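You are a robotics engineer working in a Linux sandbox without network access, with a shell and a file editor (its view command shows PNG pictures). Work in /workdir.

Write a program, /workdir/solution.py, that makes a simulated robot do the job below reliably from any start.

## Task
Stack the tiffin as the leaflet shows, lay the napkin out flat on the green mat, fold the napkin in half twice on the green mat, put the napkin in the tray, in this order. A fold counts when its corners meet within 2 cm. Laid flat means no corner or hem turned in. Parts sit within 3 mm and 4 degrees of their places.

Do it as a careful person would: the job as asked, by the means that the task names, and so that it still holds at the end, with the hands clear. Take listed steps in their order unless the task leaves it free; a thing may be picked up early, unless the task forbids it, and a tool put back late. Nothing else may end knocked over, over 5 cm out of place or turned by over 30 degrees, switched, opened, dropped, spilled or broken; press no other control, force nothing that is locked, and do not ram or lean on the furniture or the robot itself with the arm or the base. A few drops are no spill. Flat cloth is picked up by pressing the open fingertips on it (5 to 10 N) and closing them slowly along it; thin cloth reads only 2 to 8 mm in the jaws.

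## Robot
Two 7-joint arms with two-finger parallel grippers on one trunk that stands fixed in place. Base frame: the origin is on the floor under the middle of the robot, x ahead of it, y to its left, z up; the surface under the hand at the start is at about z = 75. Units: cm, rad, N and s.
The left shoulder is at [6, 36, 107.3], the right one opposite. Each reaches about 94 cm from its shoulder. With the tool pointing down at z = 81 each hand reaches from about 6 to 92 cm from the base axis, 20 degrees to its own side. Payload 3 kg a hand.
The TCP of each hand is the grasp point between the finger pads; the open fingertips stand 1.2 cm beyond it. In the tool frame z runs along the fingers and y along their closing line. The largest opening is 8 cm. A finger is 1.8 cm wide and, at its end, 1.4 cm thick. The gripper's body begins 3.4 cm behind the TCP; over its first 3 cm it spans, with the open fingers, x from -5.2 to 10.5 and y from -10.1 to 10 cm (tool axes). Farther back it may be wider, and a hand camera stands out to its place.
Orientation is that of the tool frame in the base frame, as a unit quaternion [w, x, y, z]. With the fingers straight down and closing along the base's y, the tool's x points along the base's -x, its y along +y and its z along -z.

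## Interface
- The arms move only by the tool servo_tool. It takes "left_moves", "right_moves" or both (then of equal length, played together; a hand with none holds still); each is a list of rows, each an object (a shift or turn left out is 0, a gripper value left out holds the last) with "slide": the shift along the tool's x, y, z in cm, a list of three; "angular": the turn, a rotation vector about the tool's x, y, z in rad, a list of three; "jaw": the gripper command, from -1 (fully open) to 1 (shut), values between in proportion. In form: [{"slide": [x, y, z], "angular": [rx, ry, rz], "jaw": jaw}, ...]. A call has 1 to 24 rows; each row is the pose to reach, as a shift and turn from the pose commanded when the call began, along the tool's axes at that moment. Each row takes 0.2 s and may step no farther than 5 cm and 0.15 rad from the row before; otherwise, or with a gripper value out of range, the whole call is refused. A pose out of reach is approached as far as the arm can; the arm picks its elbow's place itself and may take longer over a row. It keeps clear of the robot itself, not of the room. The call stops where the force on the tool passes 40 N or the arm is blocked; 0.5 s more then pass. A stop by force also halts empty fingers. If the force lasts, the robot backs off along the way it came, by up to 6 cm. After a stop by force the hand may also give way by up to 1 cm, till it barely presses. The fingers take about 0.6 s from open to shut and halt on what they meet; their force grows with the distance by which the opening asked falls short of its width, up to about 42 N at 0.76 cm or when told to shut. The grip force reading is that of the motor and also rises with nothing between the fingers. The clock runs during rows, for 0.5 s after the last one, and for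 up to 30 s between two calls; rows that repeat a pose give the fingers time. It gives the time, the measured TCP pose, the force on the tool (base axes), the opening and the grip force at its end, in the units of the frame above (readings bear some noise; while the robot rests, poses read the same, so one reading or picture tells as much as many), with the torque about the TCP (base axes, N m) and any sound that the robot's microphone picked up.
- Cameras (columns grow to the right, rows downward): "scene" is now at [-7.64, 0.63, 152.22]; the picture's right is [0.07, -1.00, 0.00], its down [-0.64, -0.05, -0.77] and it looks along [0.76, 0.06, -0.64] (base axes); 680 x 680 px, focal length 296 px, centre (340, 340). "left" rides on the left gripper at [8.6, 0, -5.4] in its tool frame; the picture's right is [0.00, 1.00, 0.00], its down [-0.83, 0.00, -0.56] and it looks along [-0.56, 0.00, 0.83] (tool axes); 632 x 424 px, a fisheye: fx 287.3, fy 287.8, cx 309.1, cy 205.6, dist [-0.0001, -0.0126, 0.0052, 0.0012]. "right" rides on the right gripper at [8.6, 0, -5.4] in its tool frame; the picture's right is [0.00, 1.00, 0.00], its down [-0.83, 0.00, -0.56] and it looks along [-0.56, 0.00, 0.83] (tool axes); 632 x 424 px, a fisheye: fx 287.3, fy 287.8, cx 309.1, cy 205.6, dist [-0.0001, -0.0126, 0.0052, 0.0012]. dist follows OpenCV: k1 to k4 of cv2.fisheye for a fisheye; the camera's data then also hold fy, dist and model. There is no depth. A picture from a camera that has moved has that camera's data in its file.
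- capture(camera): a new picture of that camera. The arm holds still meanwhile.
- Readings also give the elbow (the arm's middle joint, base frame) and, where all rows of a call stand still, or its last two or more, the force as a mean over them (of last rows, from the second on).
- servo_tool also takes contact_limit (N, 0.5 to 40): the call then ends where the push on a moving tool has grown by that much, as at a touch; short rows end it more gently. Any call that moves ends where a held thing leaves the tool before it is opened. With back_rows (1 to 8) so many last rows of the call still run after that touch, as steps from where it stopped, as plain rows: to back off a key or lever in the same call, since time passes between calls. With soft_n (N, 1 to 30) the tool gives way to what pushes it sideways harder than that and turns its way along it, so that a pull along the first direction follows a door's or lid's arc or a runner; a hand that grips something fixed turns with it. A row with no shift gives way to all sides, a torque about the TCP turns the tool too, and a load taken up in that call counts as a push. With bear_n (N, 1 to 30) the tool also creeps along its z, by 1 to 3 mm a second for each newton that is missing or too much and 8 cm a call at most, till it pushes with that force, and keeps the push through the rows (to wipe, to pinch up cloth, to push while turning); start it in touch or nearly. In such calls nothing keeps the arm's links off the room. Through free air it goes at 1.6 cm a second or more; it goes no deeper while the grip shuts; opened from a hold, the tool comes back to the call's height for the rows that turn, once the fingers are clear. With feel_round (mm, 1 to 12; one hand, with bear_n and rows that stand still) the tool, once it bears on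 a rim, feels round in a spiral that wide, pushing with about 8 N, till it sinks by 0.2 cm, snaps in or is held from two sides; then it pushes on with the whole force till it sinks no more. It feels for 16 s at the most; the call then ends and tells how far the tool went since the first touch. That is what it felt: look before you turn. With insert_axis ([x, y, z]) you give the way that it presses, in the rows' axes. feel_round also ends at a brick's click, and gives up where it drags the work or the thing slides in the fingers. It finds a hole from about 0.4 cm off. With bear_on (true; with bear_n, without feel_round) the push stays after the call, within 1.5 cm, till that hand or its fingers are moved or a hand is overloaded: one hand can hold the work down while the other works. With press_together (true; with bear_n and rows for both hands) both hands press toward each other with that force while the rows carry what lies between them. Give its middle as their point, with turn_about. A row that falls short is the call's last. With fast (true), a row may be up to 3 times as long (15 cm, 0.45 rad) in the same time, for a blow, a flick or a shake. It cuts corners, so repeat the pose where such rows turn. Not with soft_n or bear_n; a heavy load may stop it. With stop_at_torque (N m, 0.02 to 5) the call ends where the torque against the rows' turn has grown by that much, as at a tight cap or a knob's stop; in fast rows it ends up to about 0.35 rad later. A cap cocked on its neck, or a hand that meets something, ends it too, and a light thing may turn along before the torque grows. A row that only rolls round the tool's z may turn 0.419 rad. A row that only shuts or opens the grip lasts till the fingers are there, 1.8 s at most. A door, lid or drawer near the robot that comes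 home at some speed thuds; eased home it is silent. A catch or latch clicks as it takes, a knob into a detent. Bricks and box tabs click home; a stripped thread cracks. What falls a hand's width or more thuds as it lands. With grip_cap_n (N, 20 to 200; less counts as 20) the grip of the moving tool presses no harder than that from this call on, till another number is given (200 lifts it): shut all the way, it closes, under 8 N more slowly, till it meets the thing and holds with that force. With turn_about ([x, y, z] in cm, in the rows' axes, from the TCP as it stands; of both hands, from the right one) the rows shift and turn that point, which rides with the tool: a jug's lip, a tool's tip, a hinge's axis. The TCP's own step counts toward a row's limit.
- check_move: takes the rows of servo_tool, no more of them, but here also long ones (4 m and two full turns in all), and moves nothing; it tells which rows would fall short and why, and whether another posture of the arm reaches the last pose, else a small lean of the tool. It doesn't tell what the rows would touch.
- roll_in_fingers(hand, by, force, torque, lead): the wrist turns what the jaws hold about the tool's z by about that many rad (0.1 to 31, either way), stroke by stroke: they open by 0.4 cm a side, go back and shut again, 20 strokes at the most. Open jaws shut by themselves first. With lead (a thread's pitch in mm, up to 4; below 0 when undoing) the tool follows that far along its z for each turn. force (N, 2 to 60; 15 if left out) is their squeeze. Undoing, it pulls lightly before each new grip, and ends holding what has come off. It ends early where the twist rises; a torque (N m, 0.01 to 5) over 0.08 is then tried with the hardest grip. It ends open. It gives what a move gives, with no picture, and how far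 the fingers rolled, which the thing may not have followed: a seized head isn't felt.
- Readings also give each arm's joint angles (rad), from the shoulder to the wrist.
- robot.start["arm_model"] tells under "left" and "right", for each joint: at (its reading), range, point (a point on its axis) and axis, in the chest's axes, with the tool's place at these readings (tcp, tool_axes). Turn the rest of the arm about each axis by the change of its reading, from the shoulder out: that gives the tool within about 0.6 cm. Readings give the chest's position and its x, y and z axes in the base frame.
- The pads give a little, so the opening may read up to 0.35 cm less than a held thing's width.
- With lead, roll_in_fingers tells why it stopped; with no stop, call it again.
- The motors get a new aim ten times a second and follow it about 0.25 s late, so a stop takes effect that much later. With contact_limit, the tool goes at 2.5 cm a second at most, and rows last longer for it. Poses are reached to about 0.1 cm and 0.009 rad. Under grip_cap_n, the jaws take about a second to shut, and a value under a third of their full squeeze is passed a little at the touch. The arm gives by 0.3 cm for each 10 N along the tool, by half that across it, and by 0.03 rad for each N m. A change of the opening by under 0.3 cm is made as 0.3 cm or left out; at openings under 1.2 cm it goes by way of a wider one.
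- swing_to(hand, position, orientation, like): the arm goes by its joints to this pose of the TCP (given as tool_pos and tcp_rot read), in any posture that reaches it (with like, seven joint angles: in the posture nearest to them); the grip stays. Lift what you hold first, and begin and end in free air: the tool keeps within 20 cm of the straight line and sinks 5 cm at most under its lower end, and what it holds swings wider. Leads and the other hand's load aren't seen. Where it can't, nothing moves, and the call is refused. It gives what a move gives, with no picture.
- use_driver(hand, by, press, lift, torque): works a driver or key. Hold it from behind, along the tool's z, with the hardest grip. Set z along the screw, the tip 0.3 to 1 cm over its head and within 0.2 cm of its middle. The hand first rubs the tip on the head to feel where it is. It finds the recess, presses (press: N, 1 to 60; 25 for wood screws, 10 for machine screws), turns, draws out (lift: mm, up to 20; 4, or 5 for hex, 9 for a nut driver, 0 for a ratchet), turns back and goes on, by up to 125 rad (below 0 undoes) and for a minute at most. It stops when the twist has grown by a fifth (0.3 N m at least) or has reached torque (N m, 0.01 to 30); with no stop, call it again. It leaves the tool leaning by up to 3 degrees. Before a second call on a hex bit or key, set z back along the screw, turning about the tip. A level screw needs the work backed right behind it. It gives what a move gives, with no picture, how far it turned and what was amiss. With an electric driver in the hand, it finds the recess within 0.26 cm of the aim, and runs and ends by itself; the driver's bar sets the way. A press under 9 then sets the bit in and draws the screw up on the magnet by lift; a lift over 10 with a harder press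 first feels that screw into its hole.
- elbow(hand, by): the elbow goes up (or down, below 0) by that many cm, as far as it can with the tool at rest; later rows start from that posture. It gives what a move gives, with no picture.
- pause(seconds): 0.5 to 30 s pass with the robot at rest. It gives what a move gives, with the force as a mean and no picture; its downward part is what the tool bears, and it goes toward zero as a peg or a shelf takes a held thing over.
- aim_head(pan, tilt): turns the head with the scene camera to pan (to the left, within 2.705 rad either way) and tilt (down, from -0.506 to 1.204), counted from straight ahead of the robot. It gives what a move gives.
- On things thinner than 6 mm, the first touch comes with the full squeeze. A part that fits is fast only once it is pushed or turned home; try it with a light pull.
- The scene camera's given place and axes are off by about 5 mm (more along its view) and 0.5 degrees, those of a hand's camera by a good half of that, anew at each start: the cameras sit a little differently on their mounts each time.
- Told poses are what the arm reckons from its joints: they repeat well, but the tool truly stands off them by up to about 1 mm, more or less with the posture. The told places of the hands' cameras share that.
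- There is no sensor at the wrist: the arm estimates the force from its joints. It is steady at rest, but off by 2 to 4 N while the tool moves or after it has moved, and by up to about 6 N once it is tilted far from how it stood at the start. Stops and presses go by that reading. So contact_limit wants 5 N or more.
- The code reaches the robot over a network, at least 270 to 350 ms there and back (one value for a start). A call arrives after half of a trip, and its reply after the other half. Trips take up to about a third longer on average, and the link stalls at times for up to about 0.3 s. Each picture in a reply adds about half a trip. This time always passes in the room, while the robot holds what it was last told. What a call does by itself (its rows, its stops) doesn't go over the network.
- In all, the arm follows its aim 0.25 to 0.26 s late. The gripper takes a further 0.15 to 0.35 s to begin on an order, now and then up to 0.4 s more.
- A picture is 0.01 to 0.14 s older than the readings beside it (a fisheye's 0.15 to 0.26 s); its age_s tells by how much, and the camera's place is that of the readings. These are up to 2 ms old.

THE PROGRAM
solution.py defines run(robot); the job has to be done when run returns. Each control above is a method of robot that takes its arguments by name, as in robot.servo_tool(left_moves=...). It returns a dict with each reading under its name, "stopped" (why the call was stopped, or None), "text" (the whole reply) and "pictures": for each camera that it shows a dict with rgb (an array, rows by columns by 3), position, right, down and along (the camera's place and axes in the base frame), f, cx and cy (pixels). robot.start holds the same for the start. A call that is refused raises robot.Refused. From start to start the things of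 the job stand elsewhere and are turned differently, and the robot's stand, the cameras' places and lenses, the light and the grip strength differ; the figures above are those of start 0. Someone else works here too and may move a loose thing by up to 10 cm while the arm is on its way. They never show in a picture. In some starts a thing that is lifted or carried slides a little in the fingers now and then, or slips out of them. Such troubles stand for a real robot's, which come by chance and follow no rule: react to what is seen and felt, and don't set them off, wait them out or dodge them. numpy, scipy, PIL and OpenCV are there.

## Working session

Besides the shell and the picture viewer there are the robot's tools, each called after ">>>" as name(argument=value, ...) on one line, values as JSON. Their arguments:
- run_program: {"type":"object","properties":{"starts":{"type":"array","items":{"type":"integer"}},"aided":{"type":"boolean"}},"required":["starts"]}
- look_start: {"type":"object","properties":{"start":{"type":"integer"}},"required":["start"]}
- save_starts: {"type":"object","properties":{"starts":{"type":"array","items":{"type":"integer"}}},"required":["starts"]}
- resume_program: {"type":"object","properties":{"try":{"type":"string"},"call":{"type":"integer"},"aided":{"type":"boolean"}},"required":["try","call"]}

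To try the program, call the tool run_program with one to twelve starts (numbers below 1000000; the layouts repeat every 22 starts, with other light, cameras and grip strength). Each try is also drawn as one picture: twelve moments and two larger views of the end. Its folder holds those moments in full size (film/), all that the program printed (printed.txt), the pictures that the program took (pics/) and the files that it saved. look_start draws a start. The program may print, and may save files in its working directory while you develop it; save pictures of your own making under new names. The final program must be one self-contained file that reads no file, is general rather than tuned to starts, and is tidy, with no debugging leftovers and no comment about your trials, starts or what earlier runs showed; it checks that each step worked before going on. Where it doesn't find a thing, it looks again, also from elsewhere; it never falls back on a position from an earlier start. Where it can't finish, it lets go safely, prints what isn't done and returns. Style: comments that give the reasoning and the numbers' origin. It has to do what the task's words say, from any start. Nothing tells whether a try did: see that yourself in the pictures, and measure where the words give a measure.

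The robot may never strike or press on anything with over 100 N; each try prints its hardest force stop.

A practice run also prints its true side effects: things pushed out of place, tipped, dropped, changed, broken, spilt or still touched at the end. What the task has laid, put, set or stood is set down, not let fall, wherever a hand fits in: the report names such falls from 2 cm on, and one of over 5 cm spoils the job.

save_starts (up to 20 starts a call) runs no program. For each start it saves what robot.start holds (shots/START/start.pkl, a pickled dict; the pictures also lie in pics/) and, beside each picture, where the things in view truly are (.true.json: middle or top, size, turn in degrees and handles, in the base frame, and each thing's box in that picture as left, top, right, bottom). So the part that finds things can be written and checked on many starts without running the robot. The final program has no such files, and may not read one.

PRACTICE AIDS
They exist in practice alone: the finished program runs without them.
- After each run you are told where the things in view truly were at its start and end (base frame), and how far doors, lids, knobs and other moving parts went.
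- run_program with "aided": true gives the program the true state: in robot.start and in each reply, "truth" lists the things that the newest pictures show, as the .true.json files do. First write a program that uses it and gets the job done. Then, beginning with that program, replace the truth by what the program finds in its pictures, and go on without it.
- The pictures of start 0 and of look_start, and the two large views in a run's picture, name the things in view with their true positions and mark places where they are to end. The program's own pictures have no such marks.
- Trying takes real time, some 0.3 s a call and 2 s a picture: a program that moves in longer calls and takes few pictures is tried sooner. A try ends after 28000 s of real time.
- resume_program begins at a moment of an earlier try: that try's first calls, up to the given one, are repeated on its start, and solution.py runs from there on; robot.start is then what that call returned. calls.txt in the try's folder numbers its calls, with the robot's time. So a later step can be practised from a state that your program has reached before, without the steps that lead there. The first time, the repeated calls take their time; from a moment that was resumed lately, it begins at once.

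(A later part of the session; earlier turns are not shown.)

```bash
cd /workdir; cat src/f_sight.py; cat dev/x8.py; cat dev/x6.py
```

```text
# ---------------------------------------------------------------- seeing the napkin and the tray

NAPKIN = 27.2       # its side, measured lying flat
PITCH = 2.92        # nine pale stripes, 0.9 wide, run each way this far apart
MARGINS = (1.45, 2.4)       # from the outer stripes' middles to the hems
TRAY = 21.0         # the tray's side, with walls 0.6 thick and 2.8 high round a floor 0.5 thick
TRAY_RIM, TRAY_FLOOR = TABLE + 2.8, TABLE + 0.5


def redness(rgb):
    """About 0.45 on the napkin's checks, and near 0 or below on steel, wood, food and the mat in any light."""
    r, g, b = np.moveaxis(rgb + 6.0, -1, 0)
    return (r - g) / (r + g) - (g - b) / (g + b)


def disc(radius):
    return cv2.getStructuringElement(cv2.MORPH_ELLIPSE, (2 * round(radius) + 1,) * 2)


def edge_in_lane(border, through, out, width=0.9):
    """The farthest point along `out` that the border reaches within a lane through the given point."""
    offsets = border - through
    aside = np.abs(offsets @ across(out))
    return through + out * (offsets[aside <= max(width, aside.min())] @ out).max()


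Tip = collections.namedtuple('Tip', 'place out likeness')


class Sight:
    """The napkin's outline as a picture shows it from above."""

    def __init__(self, picture, centre, z=MAT + 0.15):
        self.plan = plan = Plan(centre, 32.0, 0.125)
        seen = picture.sees(plan.at(z))
        self.red = cv2.GaussianBlur(redness(picture.colours(plan.at(z))) * seen, (0, 0), 0.8)
        checks = self.red[self.red > 0.15]
        level = 0.45 * np.percentile(checks, 75) if len(checks) > 300 else 1.0
        # The pale stripes between the checks are 0.9 wide.
        mask = cv2.morphologyEx((self.red > level).astype(np.uint8), cv2.MORPH_OPEN, disc(1))
        mask = cv2.morphologyEx(mask, cv2.MORPH_CLOSE, disc(1.0 / plan.cell))
        self.border, self.area = plan.outline(mask)
        self.found = self.area > 40
        if self.found:
            self.centre = self.border.mean(0)
            self.whole = plan.read(cv2.erode(seen.astype(np.uint8), disc(4), borderValue=0), self.border).min() > 0.5

    def tips(self):
        """The points that stick out of the outline, as Tip(place, outward direction, likeness to a true corner)."""
        if not self.found:
            return []
        steps = np.linalg.norm(np.diff(self.border, axis=0), axis=1)
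        run = np.r_[0.0, np.cumsum(steps)]
        ring = np.stack([np.interp(np.arange(0, run[-1], 0.2), run, xy) for xy in self.border.T], 1)
        chords = [np.roll(ring, shift, 0) - ring for shift in (-17, 17)]       # 3.4 cm to either side
        bend = np.array([(bearing(behind) - bearing(ahead)) % (2 * PI) for ahead, behind in zip(*chords)])
        tips = []
        for k in np.flatnonzero((bend == ndimage.minimum_filter1d(bend, 21, mode='wrap')) & (bend < 2.4)):
            edges = [np.roll(ring, -k, 0)[way * np.arange(4, 20)] for way in (1, -1)]
            ways = np.array([unit(edge[8:].mean(0) - edge[:8].mean(0)) for edge in edges])
            likeness = 0.0
            if abs(ways[0] @ ways[1]) < 0.6:
                vertex = np.linalg.solve([across(way) for way in ways],
                                         [across(way) @ edge.mean(0) for way, edge in zip(ways, edges)])
                likeness = self.likeness(vertex, ways) if dist(vertex, ring[k]) < 1.2 else 0.0
            tips.append(Tip(ring[k], -unit(chords[0][k] / np.linalg.norm(chords[0][k]) + unit(chords[1][k])), likeness))
        return tips

    def likeness(self, vertex, ways):
        """How well the checks between two edges match those at a corner (a correlation).

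        The stripes are 0.9 wide and 2.92 apart, and the first is centred 1.45 or 2.4 inside a hem.
        A fold's edge seldom runs along the stripes, and more seldom at such a distance.
        """
        steps = np.arange(0.4, 4.6, 0.2)
        patch = self.plan.read(self.red, vertex + steps[:, None, None] * ways[0] + steps[:, None] * ways[1])
        bands = [np.clip(2.5 * np.abs(nearest_turn(steps - first, 0, 2.92)) - 0.6, 0, 1)
                 for first in (1.25, 1.45, 1.65, 2.2, 2.4, 2.6)]
        return max(np.corrcoef(patch.ravel(), np.outer(a, b).ravel())[0, 1] for a in bands for b in bands)


def quadratic(xy):
    x, y = np.moveaxis(xy / 14.0, -1, 0)
    return np.stack([np.ones_like(x), x, y, x * x, x * y, y * y], -1)


class Weave:
    """Reads from the stripes where each point of the cloth on top lies.

    Its coordinates run along the stripes, about as `axes` point, and have pale stripes at whole pitches.
    """

    def __init__(self, sight, axes=np.eye(2)):
        self.origin, self.border, self.plan = sight.centre, sight.border, sight.plan
        self.inside = cv2.fillPoly(np.zeros(sight.red.shape, np.uint8),
                                   [np.round((sight.border - sight.plan.origin) / sight.plan.cell)[:, ::-1].astype(np.int32)], 1)
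        depth = (cv2.distanceTransform(self.inside, cv2.DIST_L2, 5) * sight.plan.cell)[::2, ::2]
        xy, red, cell = sight.plan.xy[::2, ::2] - self.origin, sight.red[::2, ::2], 2 * sight.plan.cell
        body = depth > 0.4
        pale = (red[body].mean() - red) * body
        spectrum = np.abs(np.fft.fft2(pale * depth, (512, 512)))
        waves = np.stack(np.meshgrid(*[2 * PI * np.fft.fftfreq(512, cell)] * 2, indexing='ij'), -1)
        spectrum[np.abs(np.linalg.norm(waves, axis=-1) * PITCH / (2 * PI) - 1) > 0.15] = 0
        first = waves.reshape(-1, 2)[spectrum.argmax()]
        second = waves.reshape(-1, 2)[(spectrum * (np.abs(waves @ first) < 0.5 * first @ first)).argmax()]
        self.points, self.model, self.follows = xy[body], np.zeros((6, 2)), True
        for k, wave in enumerate(sorted((first, second), key=lambda wave: -abs(wave @ axes[0]))):
            wave = wave * np.sign(wave @ axes[k])
            beat = ndimage.gaussian_filter(pale * np.exp(-1j * xy @ wave), 1.5 / cell)[body]
            phase, miss = self.follow(self.points, beat)
            phase[1:3] += wave * 14.0
            self.model[:, k] = phase * PITCH / (2 * PI)
            self.follows &= np.abs(miss) < 0.7
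        self.fit = self.follows.mean()

    @staticmethod
    def follow(points, beat):
        """The stripes' phase as a quadratic, grown from the middle outwards; and what it misses by."""
        terms, radius = quadratic(points), np.linalg.norm(points, axis=1)
        model = np.r_[np.angle(beat[radius < 3].sum()), np.zeros(5)]
        stiffness = np.diag([0, 0.01, 0.01, 0.3, 0.3, 0.3]) * np.abs(beat).mean() * 50
        for reach in np.repeat([4, 6, 8, 10, 12, 15, 20], 3):
            miss = np.angle(beat * np.exp(-1j * terms @ model))
            weights = np.abs(beat) * np.exp(-(miss / 0.7) ** 2) * (radius < reach)
            model += np.linalg.solve(terms.T * weights @ terms + stiffness + 1e-9 * np.eye(6), terms.T @ (weights * miss) - stiffness @ model)
        return model, miss

    def at(self, xy):
        return quadratic(np.asarray(xy) - self.origin) @ self.model

    def place(self, uv):
        back = np.linalg.lstsq(quadratic(quadratic(self.points) @ self.model), self.points, rcond=None)[0]
        return self.origin + quadratic(np.asarray(uv, float)) @ back

    def count_from(self, stripes, xy, uv):
        """Makes the coordinates those of the whole napkin, with pale stripes at `stripes` and about `uv` at xy."""
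        self.model[0] += stripes + PITCH * np.round((uv - stripes - self.at(xy)) / PITCH)
        return self


class Square(Weave):
    """Where the hems of a mostly open napkin would lie with nothing turned in. Coordinates count from its middle.

    Side 0 faces the robot, then come the right, the far and the left side; side k runs from corner k to k + 1.
    """

    RING = np.array([(-1, 1), (-1, -1), (1, -1), (1, 1)]) * NAPKIN / 2

    def __init__(self, sight):
        super().__init__(sight)
        # Where the stripes break off short of the outline, that is a flap's fold and no hem.
        trust = 0.3 + self.follows[spatial.cKDTree(self.points).query(self.border - self.origin)[1]] \
            + 0.2 * (self.border[:, 0] < self.origin[0])
        self.stripes = np.array([-self.first_hem(run, trust) - NAPKIN / 2 for run in self.at(self.border).T])
        self.model[0] += self.stripes
        self.excess = np.abs(self.at(self.border)).max() - NAPKIN / 2
        self.corners = self.place(self.RING)
        self.centre = self.corners.mean(0)
        # How far the far hem lies to the left of the near one.
        self.shear = (0.5 * np.array([-1, -1, 1, 1]) @ self.corners) @ unit(np.array([1, -1, -1, 1]) @ self.corners)
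        self.hems = np.concatenate([self.on_side(k, np.arange(14)[:, None] / 14) for k in range(4)])
        self.feet = self.border[np.linalg.norm(self.hems[:, None] - self.border, axis=-1).argmin(1)]
        self.gaps = np.linalg.norm(self.hems - self.feet, axis=1) * (self.plan.read(self.inside, self.hems) < 0.5)

    @staticmethod
    def first_hem(run, weights):
        """Of the places that the stripes allow for the hems, that which most of the outline keeps to."""
        def merit(low):
            beyond = np.abs(run - low - NAPKIN / 2) - NAPKIN / 2
            return weights @ (np.exp(-(beyond / 0.45) ** 2) - 2.0 * (beyond > 0.8))

        return max((PITCH * n - margin for n in range(-9, 1) for margin in MARGINS), key=merit)

    def on_side(self, k, share):
        return self.place(self.RING[k] + (self.RING[(k + 1) % 4] - self.RING[k]) * share)


class Quad:
    """Four straight sides fitted to an outline.

    Side 0 faces the robot, then come the right, the far and the left side; side k runs from corner k to k + 1.
    """

    def __init__(self, border):
        self.border = border
        centre, turn, size = bounding_box(border)
        self.out, reach = [], []
        for k in range(4):
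            out = heading(turn + PI + k * PI / 2)
            lanes = np.linspace(-0.35, 0.35, 15) * size[(k + 1) % 2]
            edge = np.array([edge_in_lane(border, centre + across(out) * lane, out, 0.3) for lane in lanes])
            slopes = [(b - a) @ out / ((b - a) @ across(out)) for a, b in itertools.combinations(edge, 2)]
            self.out.append(unit(out - across(out) * np.clip(np.median(slopes), -0.4, 0.4)))
            reach.append(np.median(edge @ self.out[k]))
        self.corners = np.array([np.linalg.solve([self.out[k - 1], self.out[k]], [reach[k - 1], reach[k]])
                                 for k in range(4)])
        self.centre = self.corners.mean(0)
        self.lengths = np.linalg.norm(np.roll(self.corners, -1, 0) - self.corners, axis=1)
        self.gaps = np.linalg.norm(border - self.corners[:, None], axis=-1).min(1)      # corners turned in
        self.excess = (border @ np.transpose(self.out) - reach).max()                   # flaps sticking out

    def on_side(self, k, share):
        return self.corners[k] + (self.corners[(k + 1) % 4] - self.corners[k]) * share


class Strip(Quad):
    """The napkin folded once, with its far half on top."""

    def __init__(self, sight, stripes):
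        super().__init__(sight.border)
        top = Weave(sight).count_from(stripes, self.centre, np.array([NAPKIN / 4, 0.0]))
        self.fit, self.tips = top.fit, top.place(Square.RING[2:])       # the top's right and left corner


class Quarter(Quad):
    """The napkin folded twice, by its left (side 1) or its right half (side -1), and then turned by `turn`.

    Its top layer is a quarter that lay near the robot, upside down; its corners meet at the far edge.
    """

    def __init__(self, sight, stripes, side, turn=0.0):
        super().__init__(sight.border)
        folded, *_, self.open_corner = sorted(self.corners, key=lambda corner: corner @ heading(turn - side * PI / 4))
        # The folds are round, so the outline's corner there is about 0.9 from the napkin's middle lines.
        top = Weave(sight, -np.array([heading(turn), across(heading(turn))])).count_from(stripes, folded, np.array([-0.8, side]))
        self.fit, self.tip = top.fit, top.place(Square.RING[int(side < 0)])

    def is_even(self):
        return 11.8 < self.lengths.min() and self.lengths.max() < 14.3 and self.gaps.max() < 1.2 and self.excess < 0.9 and self.fit > 0.85


def find_tray(picture, centre):
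    """(middle, turn) of the tray, the one large orange-brown square on the table; or None."""
    plan = Plan(centre, 32.0, 0.2)
    rgb = cv2.GaussianBlur(picture.colours(plan.at(TRAY_RIM)), (0, 0), 1.0) + 6.0
    wood = (rgb[..., 0] > 1.4 * rgb[..., 2]) & (rgb[..., 0] > 1.1 * rgb[..., 1]) & (redness(rgb) < 0.15)
    border, area = plan.outline(ndimage.binary_opening(wood & picture.sees(plan.at(TRAY_RIM)), iterations=2))
    if area < 100:
        return None
    middle, turn, size = bounding_box(border)
    return (middle, turn) if np.abs(size - TRAY).max() < 1.8 else None
import os, re
LIMIT = 780
m = re.search(r'start(\d+)', os.getcwd()); START = int(m[1]) if m else 0
ORDER = [132, 134, 135, 136, 137, 138, 139, 140, 141, 142, 177, 195]
IDX = ORDER.index(START) if START in ORDER else START
def peek(self, tag):
    log('   @', tag)
    self.cell.picture(min(HANDS, key=lambda h: self.arms.at[h][2] + 0.1 * abs(self.arms.at[h][1])))
def peeking(cls, name):
    f = getattr(cls, name)
    def g(self, *a, **k):
        r = f(self, *a, **k)
        if PEEK[0]: peek(self, name)
        return r
    setattr(cls, name, g)
PEEK = [False]
for n in ('gather', 'sweep'): peeking(Fingers, n)
def staged(name, on, margin):
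    f = getattr(Napkin, name)
    def g(self, *a, **k):
        if self.arms.reply['time_s'] > LIMIT - margin: raise GiveUp('time')
        PEEK[0] = on
        return f(self, *a, **k)
    setattr(Napkin, name, g)
for a in (('open_up', False, 130), ('turn_over', False, 90), ('smooth', False, 30), ('fold_across', False, 90), ('fold_along', False, 70), ('put_in_tray', False, 20)): staged(*a)
_note2 = Arms.note
STATE = {'flip': {h: False for h in HANDS}, 'prev': None, 'things': {}}
def note2(self, r):
    for h in HANDS:
        q = r[h + '_joint angles']; flip = abs(q[0]) > 1.5 and abs(q[2]) > 1.5 or q[5] < 0
        if flip != STATE['flip'][h]:
            log('   FLIP', h, flip, r['time_s'], 'from', STATE['prev'][h], 'to', r[h + '_tool_pos'], self.at[h][3:], q)
        STATE['flip'][h] = flip
        if 'meet the other' in r['text'] or 'leant' in r['text'] or 'passed its limit' in r['text'] and h + ' hand' in r['text']:
            log('   joints', h[0], r[h + '_tool_pos'], q, r[h + '_wrist_force'])
    for name in ('tiffin leaflet', 'tray'):
        t = truth(r, name)
        if t:
            if name in STATE['things'] and dist(t['centre'], STATE['things'][name][0]) > 0.15: log('   MOVED', name, STATE['things'][name], t['centre'], r['time_s'])
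            STATE['things'][name] = t['centre'], r['time_s']
    out = _note2(self, r)
    STATE['prev'] = {h: (self.at[h].copy(), r[h + '_joint angles']) for h in HANDS}
    return out
Arms.note = note2
Napkin.peek = lambda self, tag: peek(self, tag)
_fa = Napkin.fold_across
def main(robot):
    log('START', [(t['name'], t['centre']) for t in robot.start.get('truth', []) if t['name'] in ('tiffin leaflet', 'tray') and 'centre' in t])
    cell = Cell(robot)
    cell.survey()
    log('mat', cell.mat, 'mounts', [list(np.round(cell.mounts[h], 4)) for h in HANDS].__repr__().replace('np.float64', ''))
    fake_tiffin(cell)
    n = Napkin(cell)
    n.find_tray()
    _to = n.turn_over; count = [0]
    def to(sight):
        n.LIMITS = (1.25 + 0.35 * count[0], 1.5 + 0.35 * count[0]); count[0] += 1
        return _to(sight)
    n.turn_over = to
    for _ in range(3):
        flat = n.spread()
        strip = n.fold_across(flat)
        if not strip:
            log('STRIP REJECTED'); strip = Strip(n.look(CLOTH + 0.3), flat.stripes)
            if strip.lengths[1::2].max() > 15.5: n.fingers.put_down(); continue
        quarter = n.fold_along(strip)
        if not quarter:
            log('QUARTER REJECTED'); quarter = Quarter(n.look(CLOTH + 0.8), flat.stripes, n.side)
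            if quarter.lengths.max() > 16.5: n.fingers.put_down(); continue
        ks = [0, 1 if n.side > 0 else 2][::1 if IDX % 3 else -1]
        log('> trial', ks[0])
        n.carry(quarter, np.array([68.0, n.lane - 3 * n.side]), 0.0, MAT, ks[0])
        quarter = Quarter(n.look(CLOTH + 0.8), flat.stripes, n.side)
        log('quarter', quarter.corners.ravel(), quarter.lengths, quarter.gaps, quarter.excess, 'S', quarter.fit, quarter.tip - quarter.open_corner)
        if quarter.lengths.max() > 16.5: n.fingers.put_down(); continue
        log('TRAY', n.put_in_tray(quarter, ks[1]))
        log('DONE', cell.arms.reply['time_s'])
        n.fingers.put_down()
print = log
VARIANT = 0
NPIC = [0]
def picture(self, hand):
    r = self.arms.robot.capture(camera=hand); NPIC[0] += 1
    t = truth(r, 'napkin')
    if t and self.mat is not None:
        c = np.array(t['own_corners'])
        log('  pic%d' % NPIC[0], hand[0], 't%d' % self.arms.reply['time_s'], ' '.join('%.1f,%.1f,%.1f' % (p[0], p[1], p[2] - 75.2) for p in c), 'open', t['lies_open'], 'top %.1f' % (t['top_z'] - 75.2), 'sides', np.round(np.linalg.norm(c - np.roll(c, -1, 0), axis=1), 1), 'max %.1f' % np.linalg.norm(c[:, None] - c, axis=-1).max())
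    return Picture(r['pictures'][hand], self.arms.at[hand], self.arms.width(hand), self.mounts[hand])
Cell.picture = picture
def traced(cls, name):
    f = getattr(cls, name)
    def g(self, *a, **k):
        if cls is Napkin: log('>', name)
        r = f(self, *a, **k)
        if cls is not Napkin: log('   .', name, r, [round(self.arms.width(h), 2) for h in HANDS])
        return r
    setattr(cls, name, g)
for n in ('open_up', 'turn_over', 'fold_across', 'fold_along', 'put_in_tray'): traced(Napkin, n)
for n in ('gather', 'lay'): traced(Fingers, n)
def fake_tiffin(cell):
    t = Tiffin(cell); t.axis = cell.mat[:2] + (-8.5, 24.5); t.bail = 0.0; t.count = 4; t.note_obstacles()
def main(robot):
    cell = Cell(robot)
    cell.survey()
    log('mat', cell.mat)
    fake_tiffin(cell)
    n = Napkin(cell)
    n.find_tray()
    flat = n.spread()
    strip = n.fold_across(flat)
    quarter = strip and n.fold_along(strip)
    quarter and n.put_in_tray(quarter)
```

```bash
cd /workdir; cat src/a_core.py src/d_cell.py
```

```text
"""Stack the tiffin, lay the napkin flat on the mat, fold it twice and put it in the tray.

Units are cm, rad and N, in the base frame. A hand's pose is [x, y, z, yaw, tx, ty]: the TCP, the turn
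about the vertical (0: closing along y, camera towards the robot) and the lean of the fingers towards
(tx, ty). Yaw is not wrapped, so that a turn always goes the way that the wrist can follow.
"""
import collections
import itertools
import math

import cv2
import numpy as np
from scipy import ndimage, optimize, spatial
from scipy.spatial.transform import Rotation

PI = math.pi
HANDS = ('left', 'right')
OTHER = {'left': 'right', 'right': 'left'}
SIDE = {'left': 1.0, 'right': -1.0}
SHOULDER = {'left': np.array([6.0, 36.0, 107.3]), 'right': np.array([6.0, -36.0, 107.3])}
TABLE = 75.0    # given with the task
MAT = 75.2      # the mat is 2 mm thick
TIP = 1.35      # the TCP stands this high over a surface when the fingertips touch it


class GiveUp(Exception):
    """A step cannot be finished."""


# ---------------------------------------------------------------- geometry

def unit(v):
    v = np.asarray(v, float)
    return v / (np.linalg.norm(v) + 1e-12)


def heading(angle):
    return np.array([math.cos(angle), math.sin(angle)])


def bearing(v):
    return math.atan2(v[1], v[0])


def across(v):
    """v turned a quarter to the left."""
    return np.array([-v[1], v[0]])


def dist(a, b):
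    return float(np.linalg.norm(np.asarray(a, float) - b))


def nearest_turn(angle, to, period=2 * PI):
    return to + (angle - to + period / 2) % period - period / 2


def pose(xy, z, yaw=0.0, lean=(0.0, 0.0)):
    return np.array([xy[0], xy[1], z, yaw, lean[0], lean[1]], float)


def shifted(p, xy=(0.0, 0.0), z=None):
    """The pose moved sideways by xy and, if given, to the height z."""
    return pose(p[:2] + xy, p[2] if z is None else z, p[3], p[4:])


def tool_axes(p):
    turn = Rotation.from_rotvec([p[5], -p[4], 0.0]) * Rotation.from_rotvec([0.0, 0.0, p[3]])
    return turn.as_matrix() * [-1.0, 1.0, -1.0]


def pose_from(position, quaternion, yaw_near):
    axes = Rotation.from_quat([*quaternion[1:], quaternion[0]]).as_matrix()
    lean = unit(axes[:2, 2]) * math.acos(np.clip(-axes[2, 2], -1, 1))
    upright = Rotation.from_rotvec([-lean[1], lean[0], 0.0]).as_matrix() @ axes
    return pose(position, position[2], nearest_turn(bearing(-upright[:2, 0]), yaw_near), lean)


# ---------------------------------------------------------------- motion

class Arms:
    """Moves the hands through poses in the base frame."""

    def __init__(self, robot):
        self.robot = robot
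        self.at = {hand: np.zeros(6) for hand in HANDS}
        self.shut = {hand: False for hand in HANDS}
        self.note(robot.start)

    def note(self, reply):
        self.reply = reply
        for hand in HANDS:
            self.at[hand] = pose_from(reply[hand + '_tool_pos'], reply[hand + '_tcp_rot'], self.at[hand][3])
        return reply

    def width(self, hand):
        return self.reply[hand + '_gripper_width']

    def holds(self, hand):
        """Shut on nothing the jaws read 0; cloth or a tin's wall keeps them 1.5 mm or more apart."""
        return self.shut[hand] and self.width(hand) > 0.05

    def play(self, rows, **options):
        """Plays {hand: [(pose, opening or None), ...]}. False if a call was stopped."""
        lead_in = self.between([self.at[hand] for hand in rows], [path[0][0] for path in rows.values()], 4.6)[:-1]
        rows = {hand: [(poses[i], None) for poses in lead_in] + list(rows[hand]) for i, hand in enumerate(rows)}
        base = dict(self.at)
        for first in range(0, len(next(iter(rows.values()))), 24):
            moves = {}
            for hand, path in rows.items():
                axes = tool_axes(base[hand])
                moves[hand + '_moves'] = part = []
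                for p, opening in path[first:first + 24]:
                    part.append({'slide': (axes.T @ (p[:3] - base[hand][:3])).tolist(),
                                 'angular': Rotation.from_matrix(axes.T @ tool_axes(p)).as_rotvec().tolist()})
                    if opening is not None:
                        part[-1]['jaw'] = float(np.clip(1 - opening / 4, -1, 1))
                        self.shut[hand] = opening == 0
                base[hand] = self.at[hand] = p
            if self.note(self.robot.servo_tool(**moves, **options))['stopped']:
                return False
        return True

    @staticmethod
    def between(start, end, step):
        """The hands' poses on the way from start to end, in steps that a row can take."""
        start, change = np.array(start), np.array(end) - start
        shift = np.linalg.norm(change[:, :3], axis=1).max()
        turn = (np.abs(change[:, 3]) + np.linalg.norm(change[:, 4:], axis=1)).max()
        count = max(1, math.ceil(shift / step - 1e-6), math.ceil(turn / 0.14 - 1e-6))
        return [start + change * k / count for k in range(1, count + 1)]

    def move(self, ways, step=4.5, opening=None, **options):
        """Takes the hands through {hand: [pose, ...]}, in rows of up to `step` cm. True if they got there.

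        The hands pass their n-th poses together. The last row is drawn out, so that the arm has
        settled when the call ends and its reading can stand for the commanded pose.
        """
        points = [np.array([self.at[hand] for hand in ways])]
        for leg in range(max(len(way) for way in ways.values())):
            points += self.between(points[-1], [way[min(leg, len(way) - 1)] for way in ways.values()], step)
        last = points[-1] - points[-2]
        if np.abs(last[:, :3]).max() > 1.0 or np.abs(last[:, 3:]).max() > 0.04:
            points[-1:] = [points[-1] - last * rest for rest in (0.4, 0.1, 0.0)]
        return self.play({hand: [(p[i], opening) for p in points[1:]] for i, hand in enumerate(ways)}, **options) \
            and all(dist(self.at[hand][:3], way[-1][:3]) < 2.0 for hand, way in ways.items())

    def go(self, hand, *way, **options):
        return self.move({hand: way}, **options)

    def rise(self, hands, z, **options):
        return self.move({hand: [shifted(self.at[hand], z=max(z, self.at[hand][2]))] for hand in hands}, **options)

    def touch(self, hands, z):
        """Lowers the hands to z at most, 1.5 cm a second, till they meet something. True if they did."""
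        return not self.move({hand: [shifted(self.at[hand], z=z)] for hand in hands}, step=0.3, contact_limit=5)

    def jaws(self, hands, *openings, **options):
        return self.play({hand: [(self.at[hand], opening) for opening in openings] for hand in hands}, **options)


# ---------------------------------------------------------------- the robot at its table

OVER = 97.0     # a hand at this height clears the stacked tiffin (90.5), even with a tin (4.6) hanging from it


def hand_boxes(opening):
    """Middles and half sizes of boxes round the fingers, knuckles, body, camera and wrist (tool frame)."""
    y = opening / 2
    spans = np.array([((-1.0, 1.0), (-y - 1.5, y + 1.5), (-1.0, 1.2)),
                      ((-1.3, 1.3), (-y - 3.6, y + 3.6), (-3.4, -1.0)),
                      ((-5.2, 5.2), (-10.1, 10.1), (-13.0, -3.4)),
                      ((5.2, 10.5), (-3.5, 3.5), (-10.0, -3.4)),
                      ((-6.0, 6.0), (-6.0, 6.0), (-30.0, -13.0))])
    return spans.mean(2), np.ptp(spans, axis=2) / 2


def gap_to(points, p, opening):
    """The least distance from the points to a hand in this pose."""
    middles, halves = hand_boxes(opening)
    beyond = np.abs(((points - p[:3]) @ tool_axes(p))[:, None] - middles) - halves
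    return np.linalg.norm(np.maximum(beyond, 0.0), axis=-1).min()


def hands_gap(p, q):
    """The distance between hands in these poses. The robot asks for 3."""
    points = np.concatenate([middle + half * box_points(*[(-1, 1)] * 3, count=(5, 9, 3)) for middle, half in zip(*hand_boxes(8))])
    return gap_to(q[:3] + points @ tool_axes(q).T, p, 8)


def reaches(hand, p):
    """The arm is not quite straight, and its last joint (-3.65 to 2.08 on the left) is off its stops."""
    return stretch(hand, p) < 70.5 and -3.3 < SIDE[hand] * (p[3] - azimuth(hand, p)) < 1.85


class Cell:
    """Takes pictures, knows what stands where, and keeps the hands clear of it."""

    def __init__(self, robot):
        self.arms = Arms(robot)
        self.mounts = {hand: np.zeros(6) for hand in HANDS}
        self.mat = None
        self.obstacles = {}

    def picture(self, hand):
        data = self.arms.robot.capture(camera=hand)['pictures'][hand]
        return Picture(data, self.arms.at[hand], self.arms.width(hand), self.mounts[hand])

    def clearance(self, p, opening, ignore=()):
        """The least distance from a hand in this pose to the known things, and from its body to the table."""
        points = np.concatenate([points for name, points in self.obstacles.items() if name not in ignore])
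        (middles, halves), up = hand_boxes(opening), tool_axes(p)[2]
        return min(gap_to(points, p, opening), p[2] + (middles @ up - halves @ np.abs(up))[2:].min() - TABLE)

    @staticmethod
    def parked(hand):
        """Nearer than 55 to the shoulder, the upper arm would stand upright and could turn over."""
        return pose((56.0, 66.0 * SIDE[hand]), 102.0)

    def out_of_the_way(self, hand):
        return dist(self.arms.at[hand][:3], self.parked(hand)[:3]) < 2

    def twisted(self, hand):
        """Whether the shoulder or the wrist has turned over, and would soon run into a stop."""
        joints = self.arms.reply[hand + '_joint angles']
        return abs(joints[2]) > 1.3 or abs(joints[4]) > 1.5 or joints[5] < 0

    def park(self, hand):
        """Takes the hand out to its side, where it is swung back if it is twisted."""
        arms, goal = self.arms, self.parked(hand)
        if not self.out_of_the_way(hand) and not self.fly({hand: goal}) and arms.at[hand][2] < OVER - 1:
            # What blocks the way up is the other arm.
            arms.go(hand, shifted(arms.at[hand], (-4.0, 7.0 * SIDE[hand]), max(arms.at[hand][2], TABLE + 9)))
            self.fly({hand: goal})
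        clear = arms.at[hand][2] > OVER - 1 and arms.at[hand][0] < 70       # a swing strays by up to 20 and sinks by 5
        if clear and (self.twisted(hand) or not self.out_of_the_way(hand)):
            print('SWING', hand, arms.reply[hand + '_joint angles'])
            arms.at[hand] = goal
            arms.note(arms.robot.swing_to(hand=hand, position=goal[:3].tolist(), orientation=[0, 0, 1, 0],
                                          like=[azimuth(hand, goal), 0.2, 0, 2.0, 0, 1.0, azimuth(hand, goal)]))

    def fly(self, goals, **options):
        """Takes the hands up, across and down to {hand: pose}."""
        arms = self.arms
        if 'opening' in options and min(arms.at[hand][2] for hand in goals) < TABLE + 8:
            arms.rise(goals, TABLE + 9)     # the fingers move only clear of things
        return arms.move({hand: [shifted(p, z=max(p[2], OVER)) for p in (arms.at[hand], goal)] + [goal]
                          for hand, goal in goals.items()}, **options)

    def travel(self, hand, goal, **options):
        """Takes one hand to the goal. The other gets out of the way first, unless it holds something."""
        if self.twisted(hand) and not self.arms.holds(hand):
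            self.park(hand)
        if not self.arms.holds(OTHER[hand]):
            self.park(OTHER[hand])
        return self.fly({hand: goal}, **options)

    def look(self, hand, target, height=30.0, turn=0.0, back=9.0):
        self.travel(hand, view_pose(hand, np.asarray(target, float), height, turn, back), opening=8)
        return self.picture(hand)

    def survey(self):
        """Finds the mat and, by its edges seen from several sides, how the hands' cameras are mounted."""
        for hand, y in (('left', 8), ('right', -25), ('left', 40), ('right', 0)):
            mat = rough_mat(self.look(hand, (64, y), 38, back=14))
            if mat is None:
                continue
            views = {hand: self.mat_views(hand, mat) for hand in (hand, OTHER[hand])}
            self.mat, self.mounts, quality = calibrate(views, mat)
            if quality > 0.7:
                break
        else:
            raise GiveUp('the green mat is not to be seen')
        # The leaflet stands right behind the mat, is up to 4 cm wider on a side and leans back 0.6 cm a cm.
        leaflet = box_points((0, 0), (-23, 23), (0, 27), count=(1, 24, 14))
        leaflet[:, 0] = self.mat[3] / 2 + 0.4 + 0.6 * leaflet[:, 2]
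        self.obstacles['leaflet'] = turned(leaflet, self.mat[2]) + lifted(self.mat[:2], TABLE)

    def mat_views(self, hand, mat):
        """Two views from above and two from close by: only near and far together tell a shift from a turn."""
        pictures = [self.look(hand, mat[:2], turn=turn) for turn in (-SIDE[hand], SIDE[hand])]
        near_edge = mat[:2] - heading(mat[2]) * (mat[3] / 2 - 1)
        for turn in (0.8, -0.8):
            low = pose(near_edge, MAT + 5, mat[2] + turn)
            if len(pictures) == 2:
                self.travel(hand, low)
            else:
                self.arms.go(hand, low)
            pictures.append(self.picture(hand))
        return pictures
```

```bash
cd /workdir; cat dev/f2.py; python3 dev/f2.py 074 | cut -c1-170 | head -90; ls runs 2>/dev/null | tail -3; ls
```

```text
import sys,re,glob,numpy as np
np.set_printoptions(suppress=True,precision=1,linewidth=200)
def cs(l): return np.array([[float(v) for v in p.split(',')] for p in l.split()[3:7]])
def f(p): return ','.join('%.1f'%v for v in p)
for d in sorted(sum((glob.glob(f'/workdir/runs/{r}_start*') for r in sys.argv[1:]),[])):
    L=[re.sub(r' +',' ',l).strip() for l in open(d+'/log.txt')]
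    last=None; names=None; prev=''
    for l in L:
        if l.startswith('pic'): last=cs(l); pic=l.split()[0][3:]; top=l.split()[10]
        if l.startswith('square'): sq=l.split('] [')[1].split(']')[0]
        if l.startswith('> fold_across'):
            c=last; o=np.argsort(c[:,0]); n=sorted(o[:2],key=lambda i:c[i,1]); fa=sorted(o[2:],key=lambda i:c[i,1]); names=[n[0],fa[0],fa[1],n[1]]; flat=c[names]
            u=(flat[1]+flat[2]-flat[0]-flat[3])[:2]/2; v=(flat[2]+flat[3]-flat[0]-flat[1])[:2]/2
            print('==',d.split('_start')[-1],'flat p'+pic,'z(NR,FR,FL,NL)',flat[:,2],'shear %.1f'%(u@v/np.linalg.norm(v)),'gaps(NL,NR,FR,FL)',sq)
        if names is None: continue
        c=last[names]
        if l.startswith('strip'): print('  strip p'+pic,'top-bot R',f(c[1]-c[0]),'L',f(c[2]-c[3]),'| Q',l[l.index('] [')+2:].rsplit('[',1)[0])
        if l.startswith('drag'): print('    ',l)
        sp='xy %.1f 3d %.1f top %s | '%(np.linalg.norm(c[:,None,:2]-c[:,:2],axis=-1).max(),np.linalg.norm(c[:,None]-c,axis=-1).max(),top)+' '.join(f(p) for p in c-[*c[0,:2],0])
        if l.startswith('quarter'): print('  quart p'+pic,sp,'| Q',l[l.index('] [')+2:])
        if l.startswith(('carry','fold_along','. gather')): print('    ',l)
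        if l.startswith('pic') and prev.startswith('@'): print('  '+prev[:9],'p'+pic,sp)
        prev=l
        if l.startswith('> open_up'): names=None
        if l.startswith(('STRIP','QUARTER','TRAY')): print('    ',l)
== 132 flat p19 z(NR,FR,FL,NL) [0.6 0.4 1.1 0.8] shear -0.5 gaps(NL,NR,FR,FL) 0.41 0.5 0.69 0.22
     . gather True (0.19 0.19)
  strip p20 top-bot R 0.4,0.4,0.8 L -0.3,0.0,1.4 | Q [26.57 12.54 27.05 12.8 ] [0.2 0.07 0.39 0.5 ] 0.46 S 1.0 -0.67 
     fold_along left [0. 0. 0. 0. 0. 0.] 5.8 1.0
     . gather True (0.6 7.99)
  quart p21 xy 2.2 3d 2.7 top 2.0 | 0.0,0.0,0.1 0.3,0.6,0.4 -0.1,0.0,0.5 0.4,2.1,1.8 | Q [13.09 13.02 13.77 13.01] [0.19 0.33 0.67 0.06] 0.5 S 0.95 1.95 [ 0.12 -0.13 -0.1
     drag [-0.28 -1.81]
  quart p22 xy 1.7 3d 2.1 top 1.9 | 0.0,0.0,0.1 0.3,0.4,0.3 -0.3,-1.1,0.4 0.1,0.6,1.6 | Q [12.67 13.29 14.03 13.07] [0.15 0.29 0.6 0.14] 0.63 S 0.99 1.44 [0.43 0.95 0.13 
     carry 1 right [ 0. 0. 0. -0.1 0. -0. ]
     . gather True (6.98 0.72)
  @ hanging p23 xy 13.5 3d 20.9 top 16.6 | 0.0,0.0,0.5 3.2,11.5,14.3 2.7,11.7,16.3 3.3,13.1,16.5
  @ release p24 xy 2.4 3d 3.0 top 2.7 | 0.0,0.0,0.1 1.1,1.5,0.1 0.9,-0.9,1.2 1.2,0.0,2.7
  quart p25 xy 2.8 3d 2.8 top 1.8 | 0.0,0.0,0.1 1.0,1.9,0.1 1.0,-0.9,0.2 1.3,-0.4,1.4 | Q [12.89 12.86 13.06 13.59] [0.27 0.24 0.33 0.1 ] 0.38 S 1.0 [0.28 0.12]
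     carry 0 right [0. 0. 0. 1.43 0. 0. ]
     . gather True (6.98 0.26)
  @ hanging p27 xy 2.8 3d 3.0 top 17.7 | 0.0,0.0,2.9 0.7,0.9,3.4 0.9,-1.3,4.2 2.7,-0.7,3.9
  @ release p28 xy 2.8 3d 3.4 top 2.6 | 0.0,0.0,0.4 0.4,1.3,0.8 -2.0,0.2,0.7 0.8,0.5,2.6
  quart p30 xy 2.8 3d 3.4 top 2.6 | 0.0,0.0,0.4 0.3,1.3,0.8 -2.1,0.2,0.7 0.7,0.5,2.6 | Q [12.96 13.53 13.04 13.67] [0.2 0.24 0.66 0.09] 0.4 S 1.0 0.56 [0.31 0.47]
     TRAY True
== 135 flat p20 z(NR,FR,FL,NL) [1.2 1.5 0.1 0.1] shear 1.2 gaps(NL,NR,FR,FL) 0.48 0.67 1.28 1.33
     . gather True (0.19 0.19)
  strip p21 top-bot R -0.6,2.2,1.9 L 0.1,-0.2,0.0 | Q [26.76 13.01 27.52 13.34] [0.22 0.15 1.39 0.92] 0.39 S 1.0 0.96 
     fold_along right [ 0. 0. 0. -0.05 0.08 -0. ] 5.8 -1.0
     . gather True (3.46 0.26)
  quart p22 xy 1.1 3d 2.5 top 2.4 | 0.0,0.0,2.4 0.3,0.2,1.3 0.4,1.0,0.1 0.2,1.0,0.1 | Q [12.88 12.23 12.88 12.72] [0.18 0.12 0.13 0.96] 1.0 S 1.0 0.92 [-0.2 0.37 -0.5 -0.
     QUARTER REJECTED
     carry 0 left [ 0. 0. 0. -1.57 0. -0. ]
     . gather True (0.3 4.53)
  @ hanging p24 xy 5.4 3d 8.1 top 15.9 | 0.0,0.0,6.2 -2.4,-0.2,4.9 -4.6,0.2,4.3 -4.4,-3.1,0.1
  @ release p25 xy 4.3 3d 4.5 top 2.7 | 0.0,0.0,2.4 0.3,-0.8,1.3 0.5,-0.2,0.1 1.8,-3.9,1.1
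  quart p26 xy 4.1 3d 4.3 top 2.6 | 0.0,0.0,2.4 0.2,-0.7,1.3 0.2,-0.1,0.1 1.5,-3.8,1.1 | Q [11.65 13.3 15.68 12.97] [0.14 0.13 0.67 0.54] 0.49 S 1.0 [-0.28 0.01]
     carry 2 left [ 0. 0. 0. -1.53 0. -0. ]
     . gather True (0.29 8.0)
  @ hanging p28 xy 5.5 3d 5.6 top 18.7 | 0.0,0.0,15.5 1.5,-1.4,15.5 2.8,-1.8,14.2 0.4,-5.5,14.6
  @ release p29 xy 5.6 3d 7.8 top 9.2 | 0.0,0.0,5.8 0.6,-1.2,1.6 0.9,-0.6,0.4 0.3,-5.6,0.4
  quart p31 xy 5.0 3d 5.4 top 2.4 | 0.0,0.0,2.4 0.5,-0.7,1.5 0.8,-0.2,0.4 0.5,-5.0,0.3 | Q [13.1 12.56 12.33 12.84] [0.15 0.21 0.1 0.51] 0.25 S 1.0 0.31 [-0.28 0.14]
     TRAY True
== 136 flat p22 z(NR,FR,FL,NL) [0.8 0.7 1.3 0.1] shear -3.0 gaps(NL,NR,FR,FL) 0.44 1.3 0.2 0.47
     . gather True (0.2 0.2)
  strip p23 top-bot R 0.4,-2.0,2.7 L -0.2,-1.7,1.0 | Q [25.89 12.66 28.27 12.34] [0.15 0.03 0.23 0.45] 0.56 S 1.0 -1.69 
     fold_along left [0. 0. 0. 0.04 0.04 0. ] 5.0 1.0
     . gather True (0.92 7.99)
  quart p24 xy 2.2 3d 2.2 top 1.8 | 0.0,0.0,0.0 0.7,-2.1,0.4 0.9,-1.7,0.4 1.5,-0.5,1.2 | Q [12.56 13.15 13.65 13.13] [0.14 0.28 0.65 0.15] 0.25 S 0.98 1.9 [-0.14 -0.42 -0
     drag [-0.67 -1.33]
  quart p25 xy 2.3 3d 2.3 top 1.7 | 0.0,0.0,0.1 0.4,-2.3,0.1 0.6,-2.0,0.2 0.7,-1.6,1.3 | Q [12.66 13.04 13.89 13.15] [0.04 0.1 0.42 0.63] 0.31 S 1.0 1.03 [ 0.53 -0. 0.23 
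     carry 1 right [ 0. 0. 0. -0.09 0. -0. ]
     . gather True (4.52 0.36)
  @ hanging p26 xy 10.0 3d 21.1 top 18.7 | 0.0,0.0,0.1 4.8,4.9,15.3 5.0,4.5,15.7 6.7,7.4,18.7
  @ release p27 xy 9.1 3d 9.3 top 3.6 | 0.0,0.0,0.0 3.5,-6.8,0.1 3.9,-7.1,0.1 5.4,-7.3,1.8
  quart p28 xy 8.9 3d 9.0 top 2.7 | 0.0,0.0,0.1 3.1,-7.5,0.1 4.4,-7.7,0.1 5.3,-7.2,0.6 | Q [13.44 12.62 15.11 13.29] [0.12 0.52 0.14 1.83] 0.83 S 1.0 [ 0.32 -0.38]
== 137 flat p17 z(NR,FR,FL,NL) [0.1 0.1 0.6 0.1] shear -1.7 gaps(NL,NR,FR,FL) 0.45 0.25 0.8 0.52
     . gather True (0.19 0.2)
  strip p18 top-bot R 0.2,-0.8,0.2 L 0.3,-1.3,0.6 | Q [26.59 13.02 27.81 13.27] [0.16 0.21 0.69 0.6 ] 0.57 S 1.0 -1.75 
     fold_along left [0. 0. 0. 0.03 0. 0. ] 5.8 1.0
     . gather True (1.16 8.01)
  quart p19 xy 1.1 3d 1.1 top 1.1 | 0.0,0.0,0.1 0.2,-1.0,0.3 0.4,0.1,0.1 0.8,-0.2,0.7 | Q [13.01 13.01 13. 12.33] [0.13 0.26 0.38 0.09] 0.79 S 1.0 1.07 [-0.14 -0.37 -0.44
     carry 0 right [0. 0. 0. 1.54 0. 0. ]
     . gather True (7.04 0.68)
  @ hanging p20 xy 3.0 3d 3.1 top 16.5 | 0.0,0.0,4.9 0.6,-1.5,5.5 2.1,-0.6,5.5 2.8,-1.1,5.5
  @ release p21 xy 2.4 3d 2.7 top 3.3 | 0.0,0.0,0.1 0.7,-1.2,0.1 1.5,-0.8,0.4 2.2,-1.0,1.3
  quart p22 xy 2.7 3d 2.7 top 2.5 | 0.0,0.0,0.1 0.8,-1.2,0.1 1.8,-0.8,0.2 2.5,-0.9,0.6 | Q [12.67 11.13 13.12 11.48] [0.37 0.55 0.5 0.16] 0.85 S 0.98 [0.45 0.21]
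     carry 1 right [ 0. 0. 0. -0. 0. -0.]
     . gather True (7.04 0.31)
  @ hanging p24 xy 5.6 3d 6.9 top 18.3 | 0.0,0.0,14.1 2.9,1.6,15.4 3.9,1.4,15.2 5.2,2.0,18.1
  @ release p25 xy 2.8 3d 2.9 top 3.7 | 0.0,0.0,0.4 0.0,-1.4,0.6 1.0,-0.7,0.3 2.2,-1.8,0.8
  quart p27 xy 2.5 3d 2.6 top 2.7 | 0.0,0.0,0.3 0.3,-1.8,0.7 1.2,-1.3,0.4 2.1,-1.4,0.7 | Q [12.75 11.76 13.24 12.41] [0.61 0.11 0.45 0.08] 0.48 S 1.0 0.44 [0.25 0.35]
     TRAY False
== 139 flat p21 z(NR,FR,FL,NL) [0.2 0.1 1.1 0.1] shear -1.2 gaps(NL,NR,FR,FL) 0.19 1. 0.93 0.29
     . gather True (0.19 0.19)
  strip p22 top-bot R 0.6,-0.8,-0.6 L 0.3,-0.7,0.8 | Q [25.98 13.15 27.47 13.06] [0.09 0.18 1.32 0.05] 0.48 S 0.99 -0.25 
     fold_along left [ 0. 0. 0. 0.05 -0.15 -0.01] 5.8 -1.0
     . gather True (0.24 5.4)
  quart p23 xy 2.8 3d 2.9 top 1.6 | 0.0,0.0,0.4 0.6,1.9,1.2 1.9,2.1,0.9 1.5,2.3,0.6 | Q [13.36 11.91 13.22 13.53] [0.18 0.08 0.14 0.23] 0.55 S 0.92 1.94 [ 0.18 -0.04 -0.1
     drag [1.22 1.37]
  quart p24 xy 1.9 3d 2.1 top 1.7 | 0.0,0.0,0.5 0.4,1.9,1.3 1.0,1.4,0.5 0.5,1.4,0.3 | Q [13.36 12.99 13.71 13.4 ] [0.24 0.62 0.08 0.27] 0.34 S 0.96 1.09 [ 0.15 -0.65 -0.1
     carry 2 left [ 0. 0. 0. -1.52 0. -0. ]
     . gather True (0.72 5.4)
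  @ hanging p25 xy 3.8 3d 4.9 top 16.7 | 0.0,0.0,16.3 0.6,3.7,15.9 1.4,2.6,14.9 1.3,3.6,13.2
  @ release p26 xy 3.0 3d 3.9 top 3.5 | 0.0,0.0,3.1 0.9,2.9,1.2 0.7,2.1,0.1 0.4,2.5,0.1
  quart p27 xy 3.2 3d 3.6 top 3.1 | 0.0,0.0,2.5 0.3,3.2,0.9 0.5,2.4,0.2 -0.1,2.5,0.1 | Q [13.14 12.14 13.28 12.06] [0.26 0.2 0.57 0.16] 0.81 S 0.91 [ 0.72 -0.96]
== 140 flat p16 z(NR,FR,FL,NL) [0.4 0.1 1.1 0.1] shear -0.9 gaps(NL,NR,FR,FL) 0.47 0.24 0.83 0. 
     . gather True (0.2 0.2)
  strip p17 top-bot R -0.3,-0.5,-0.5 L 1.8,-1.7,0.9 | Q [26.88 13.66 28.18 13.04] [0.21 0.25 0.8 1.49] 0.23 S 1.0 -1.45 
     fold_along left [ 0. 0. 0. -0.02 0. -0. ] 5.8 1.0
     . gather True (0.28 7.96)
  quart p18 xy 4.8 3d 4.8 top 2.0 | 0.0,0.0,0.7 -0.3,-0.6,0.1 -3.8,2.7,0.2 -1.6,1.1,1.1 | Q [14.77 12.83 14.42 12.79] [0.2 0.06 0.69 0.21] 0.42 S 0.88 3.0 [ 0.39 -0.16 0.
     drag [ 0.98 -2.42]
  quart p19 xy 4.3 3d 4.3 top 1.7 | 0.0,0.0,0.6 -0.3,-0.8,0.1 -3.4,2.2,0.2 -0.9,0.1,0.9 | Q [13.72 13.07 14.1 12.91] [0.09 0.15 0.65 0.43] 0.4 S 1.0 1.76 [ 0.41 -0.13 0.1
     carry 0 right [0. 0. 0. 1.5 0. 0. ]
     . gather True (6.96 0.32)
074_start142
074_start177
074_start195
dev
pics
runs
shots
solution.py
src
start0
v
```

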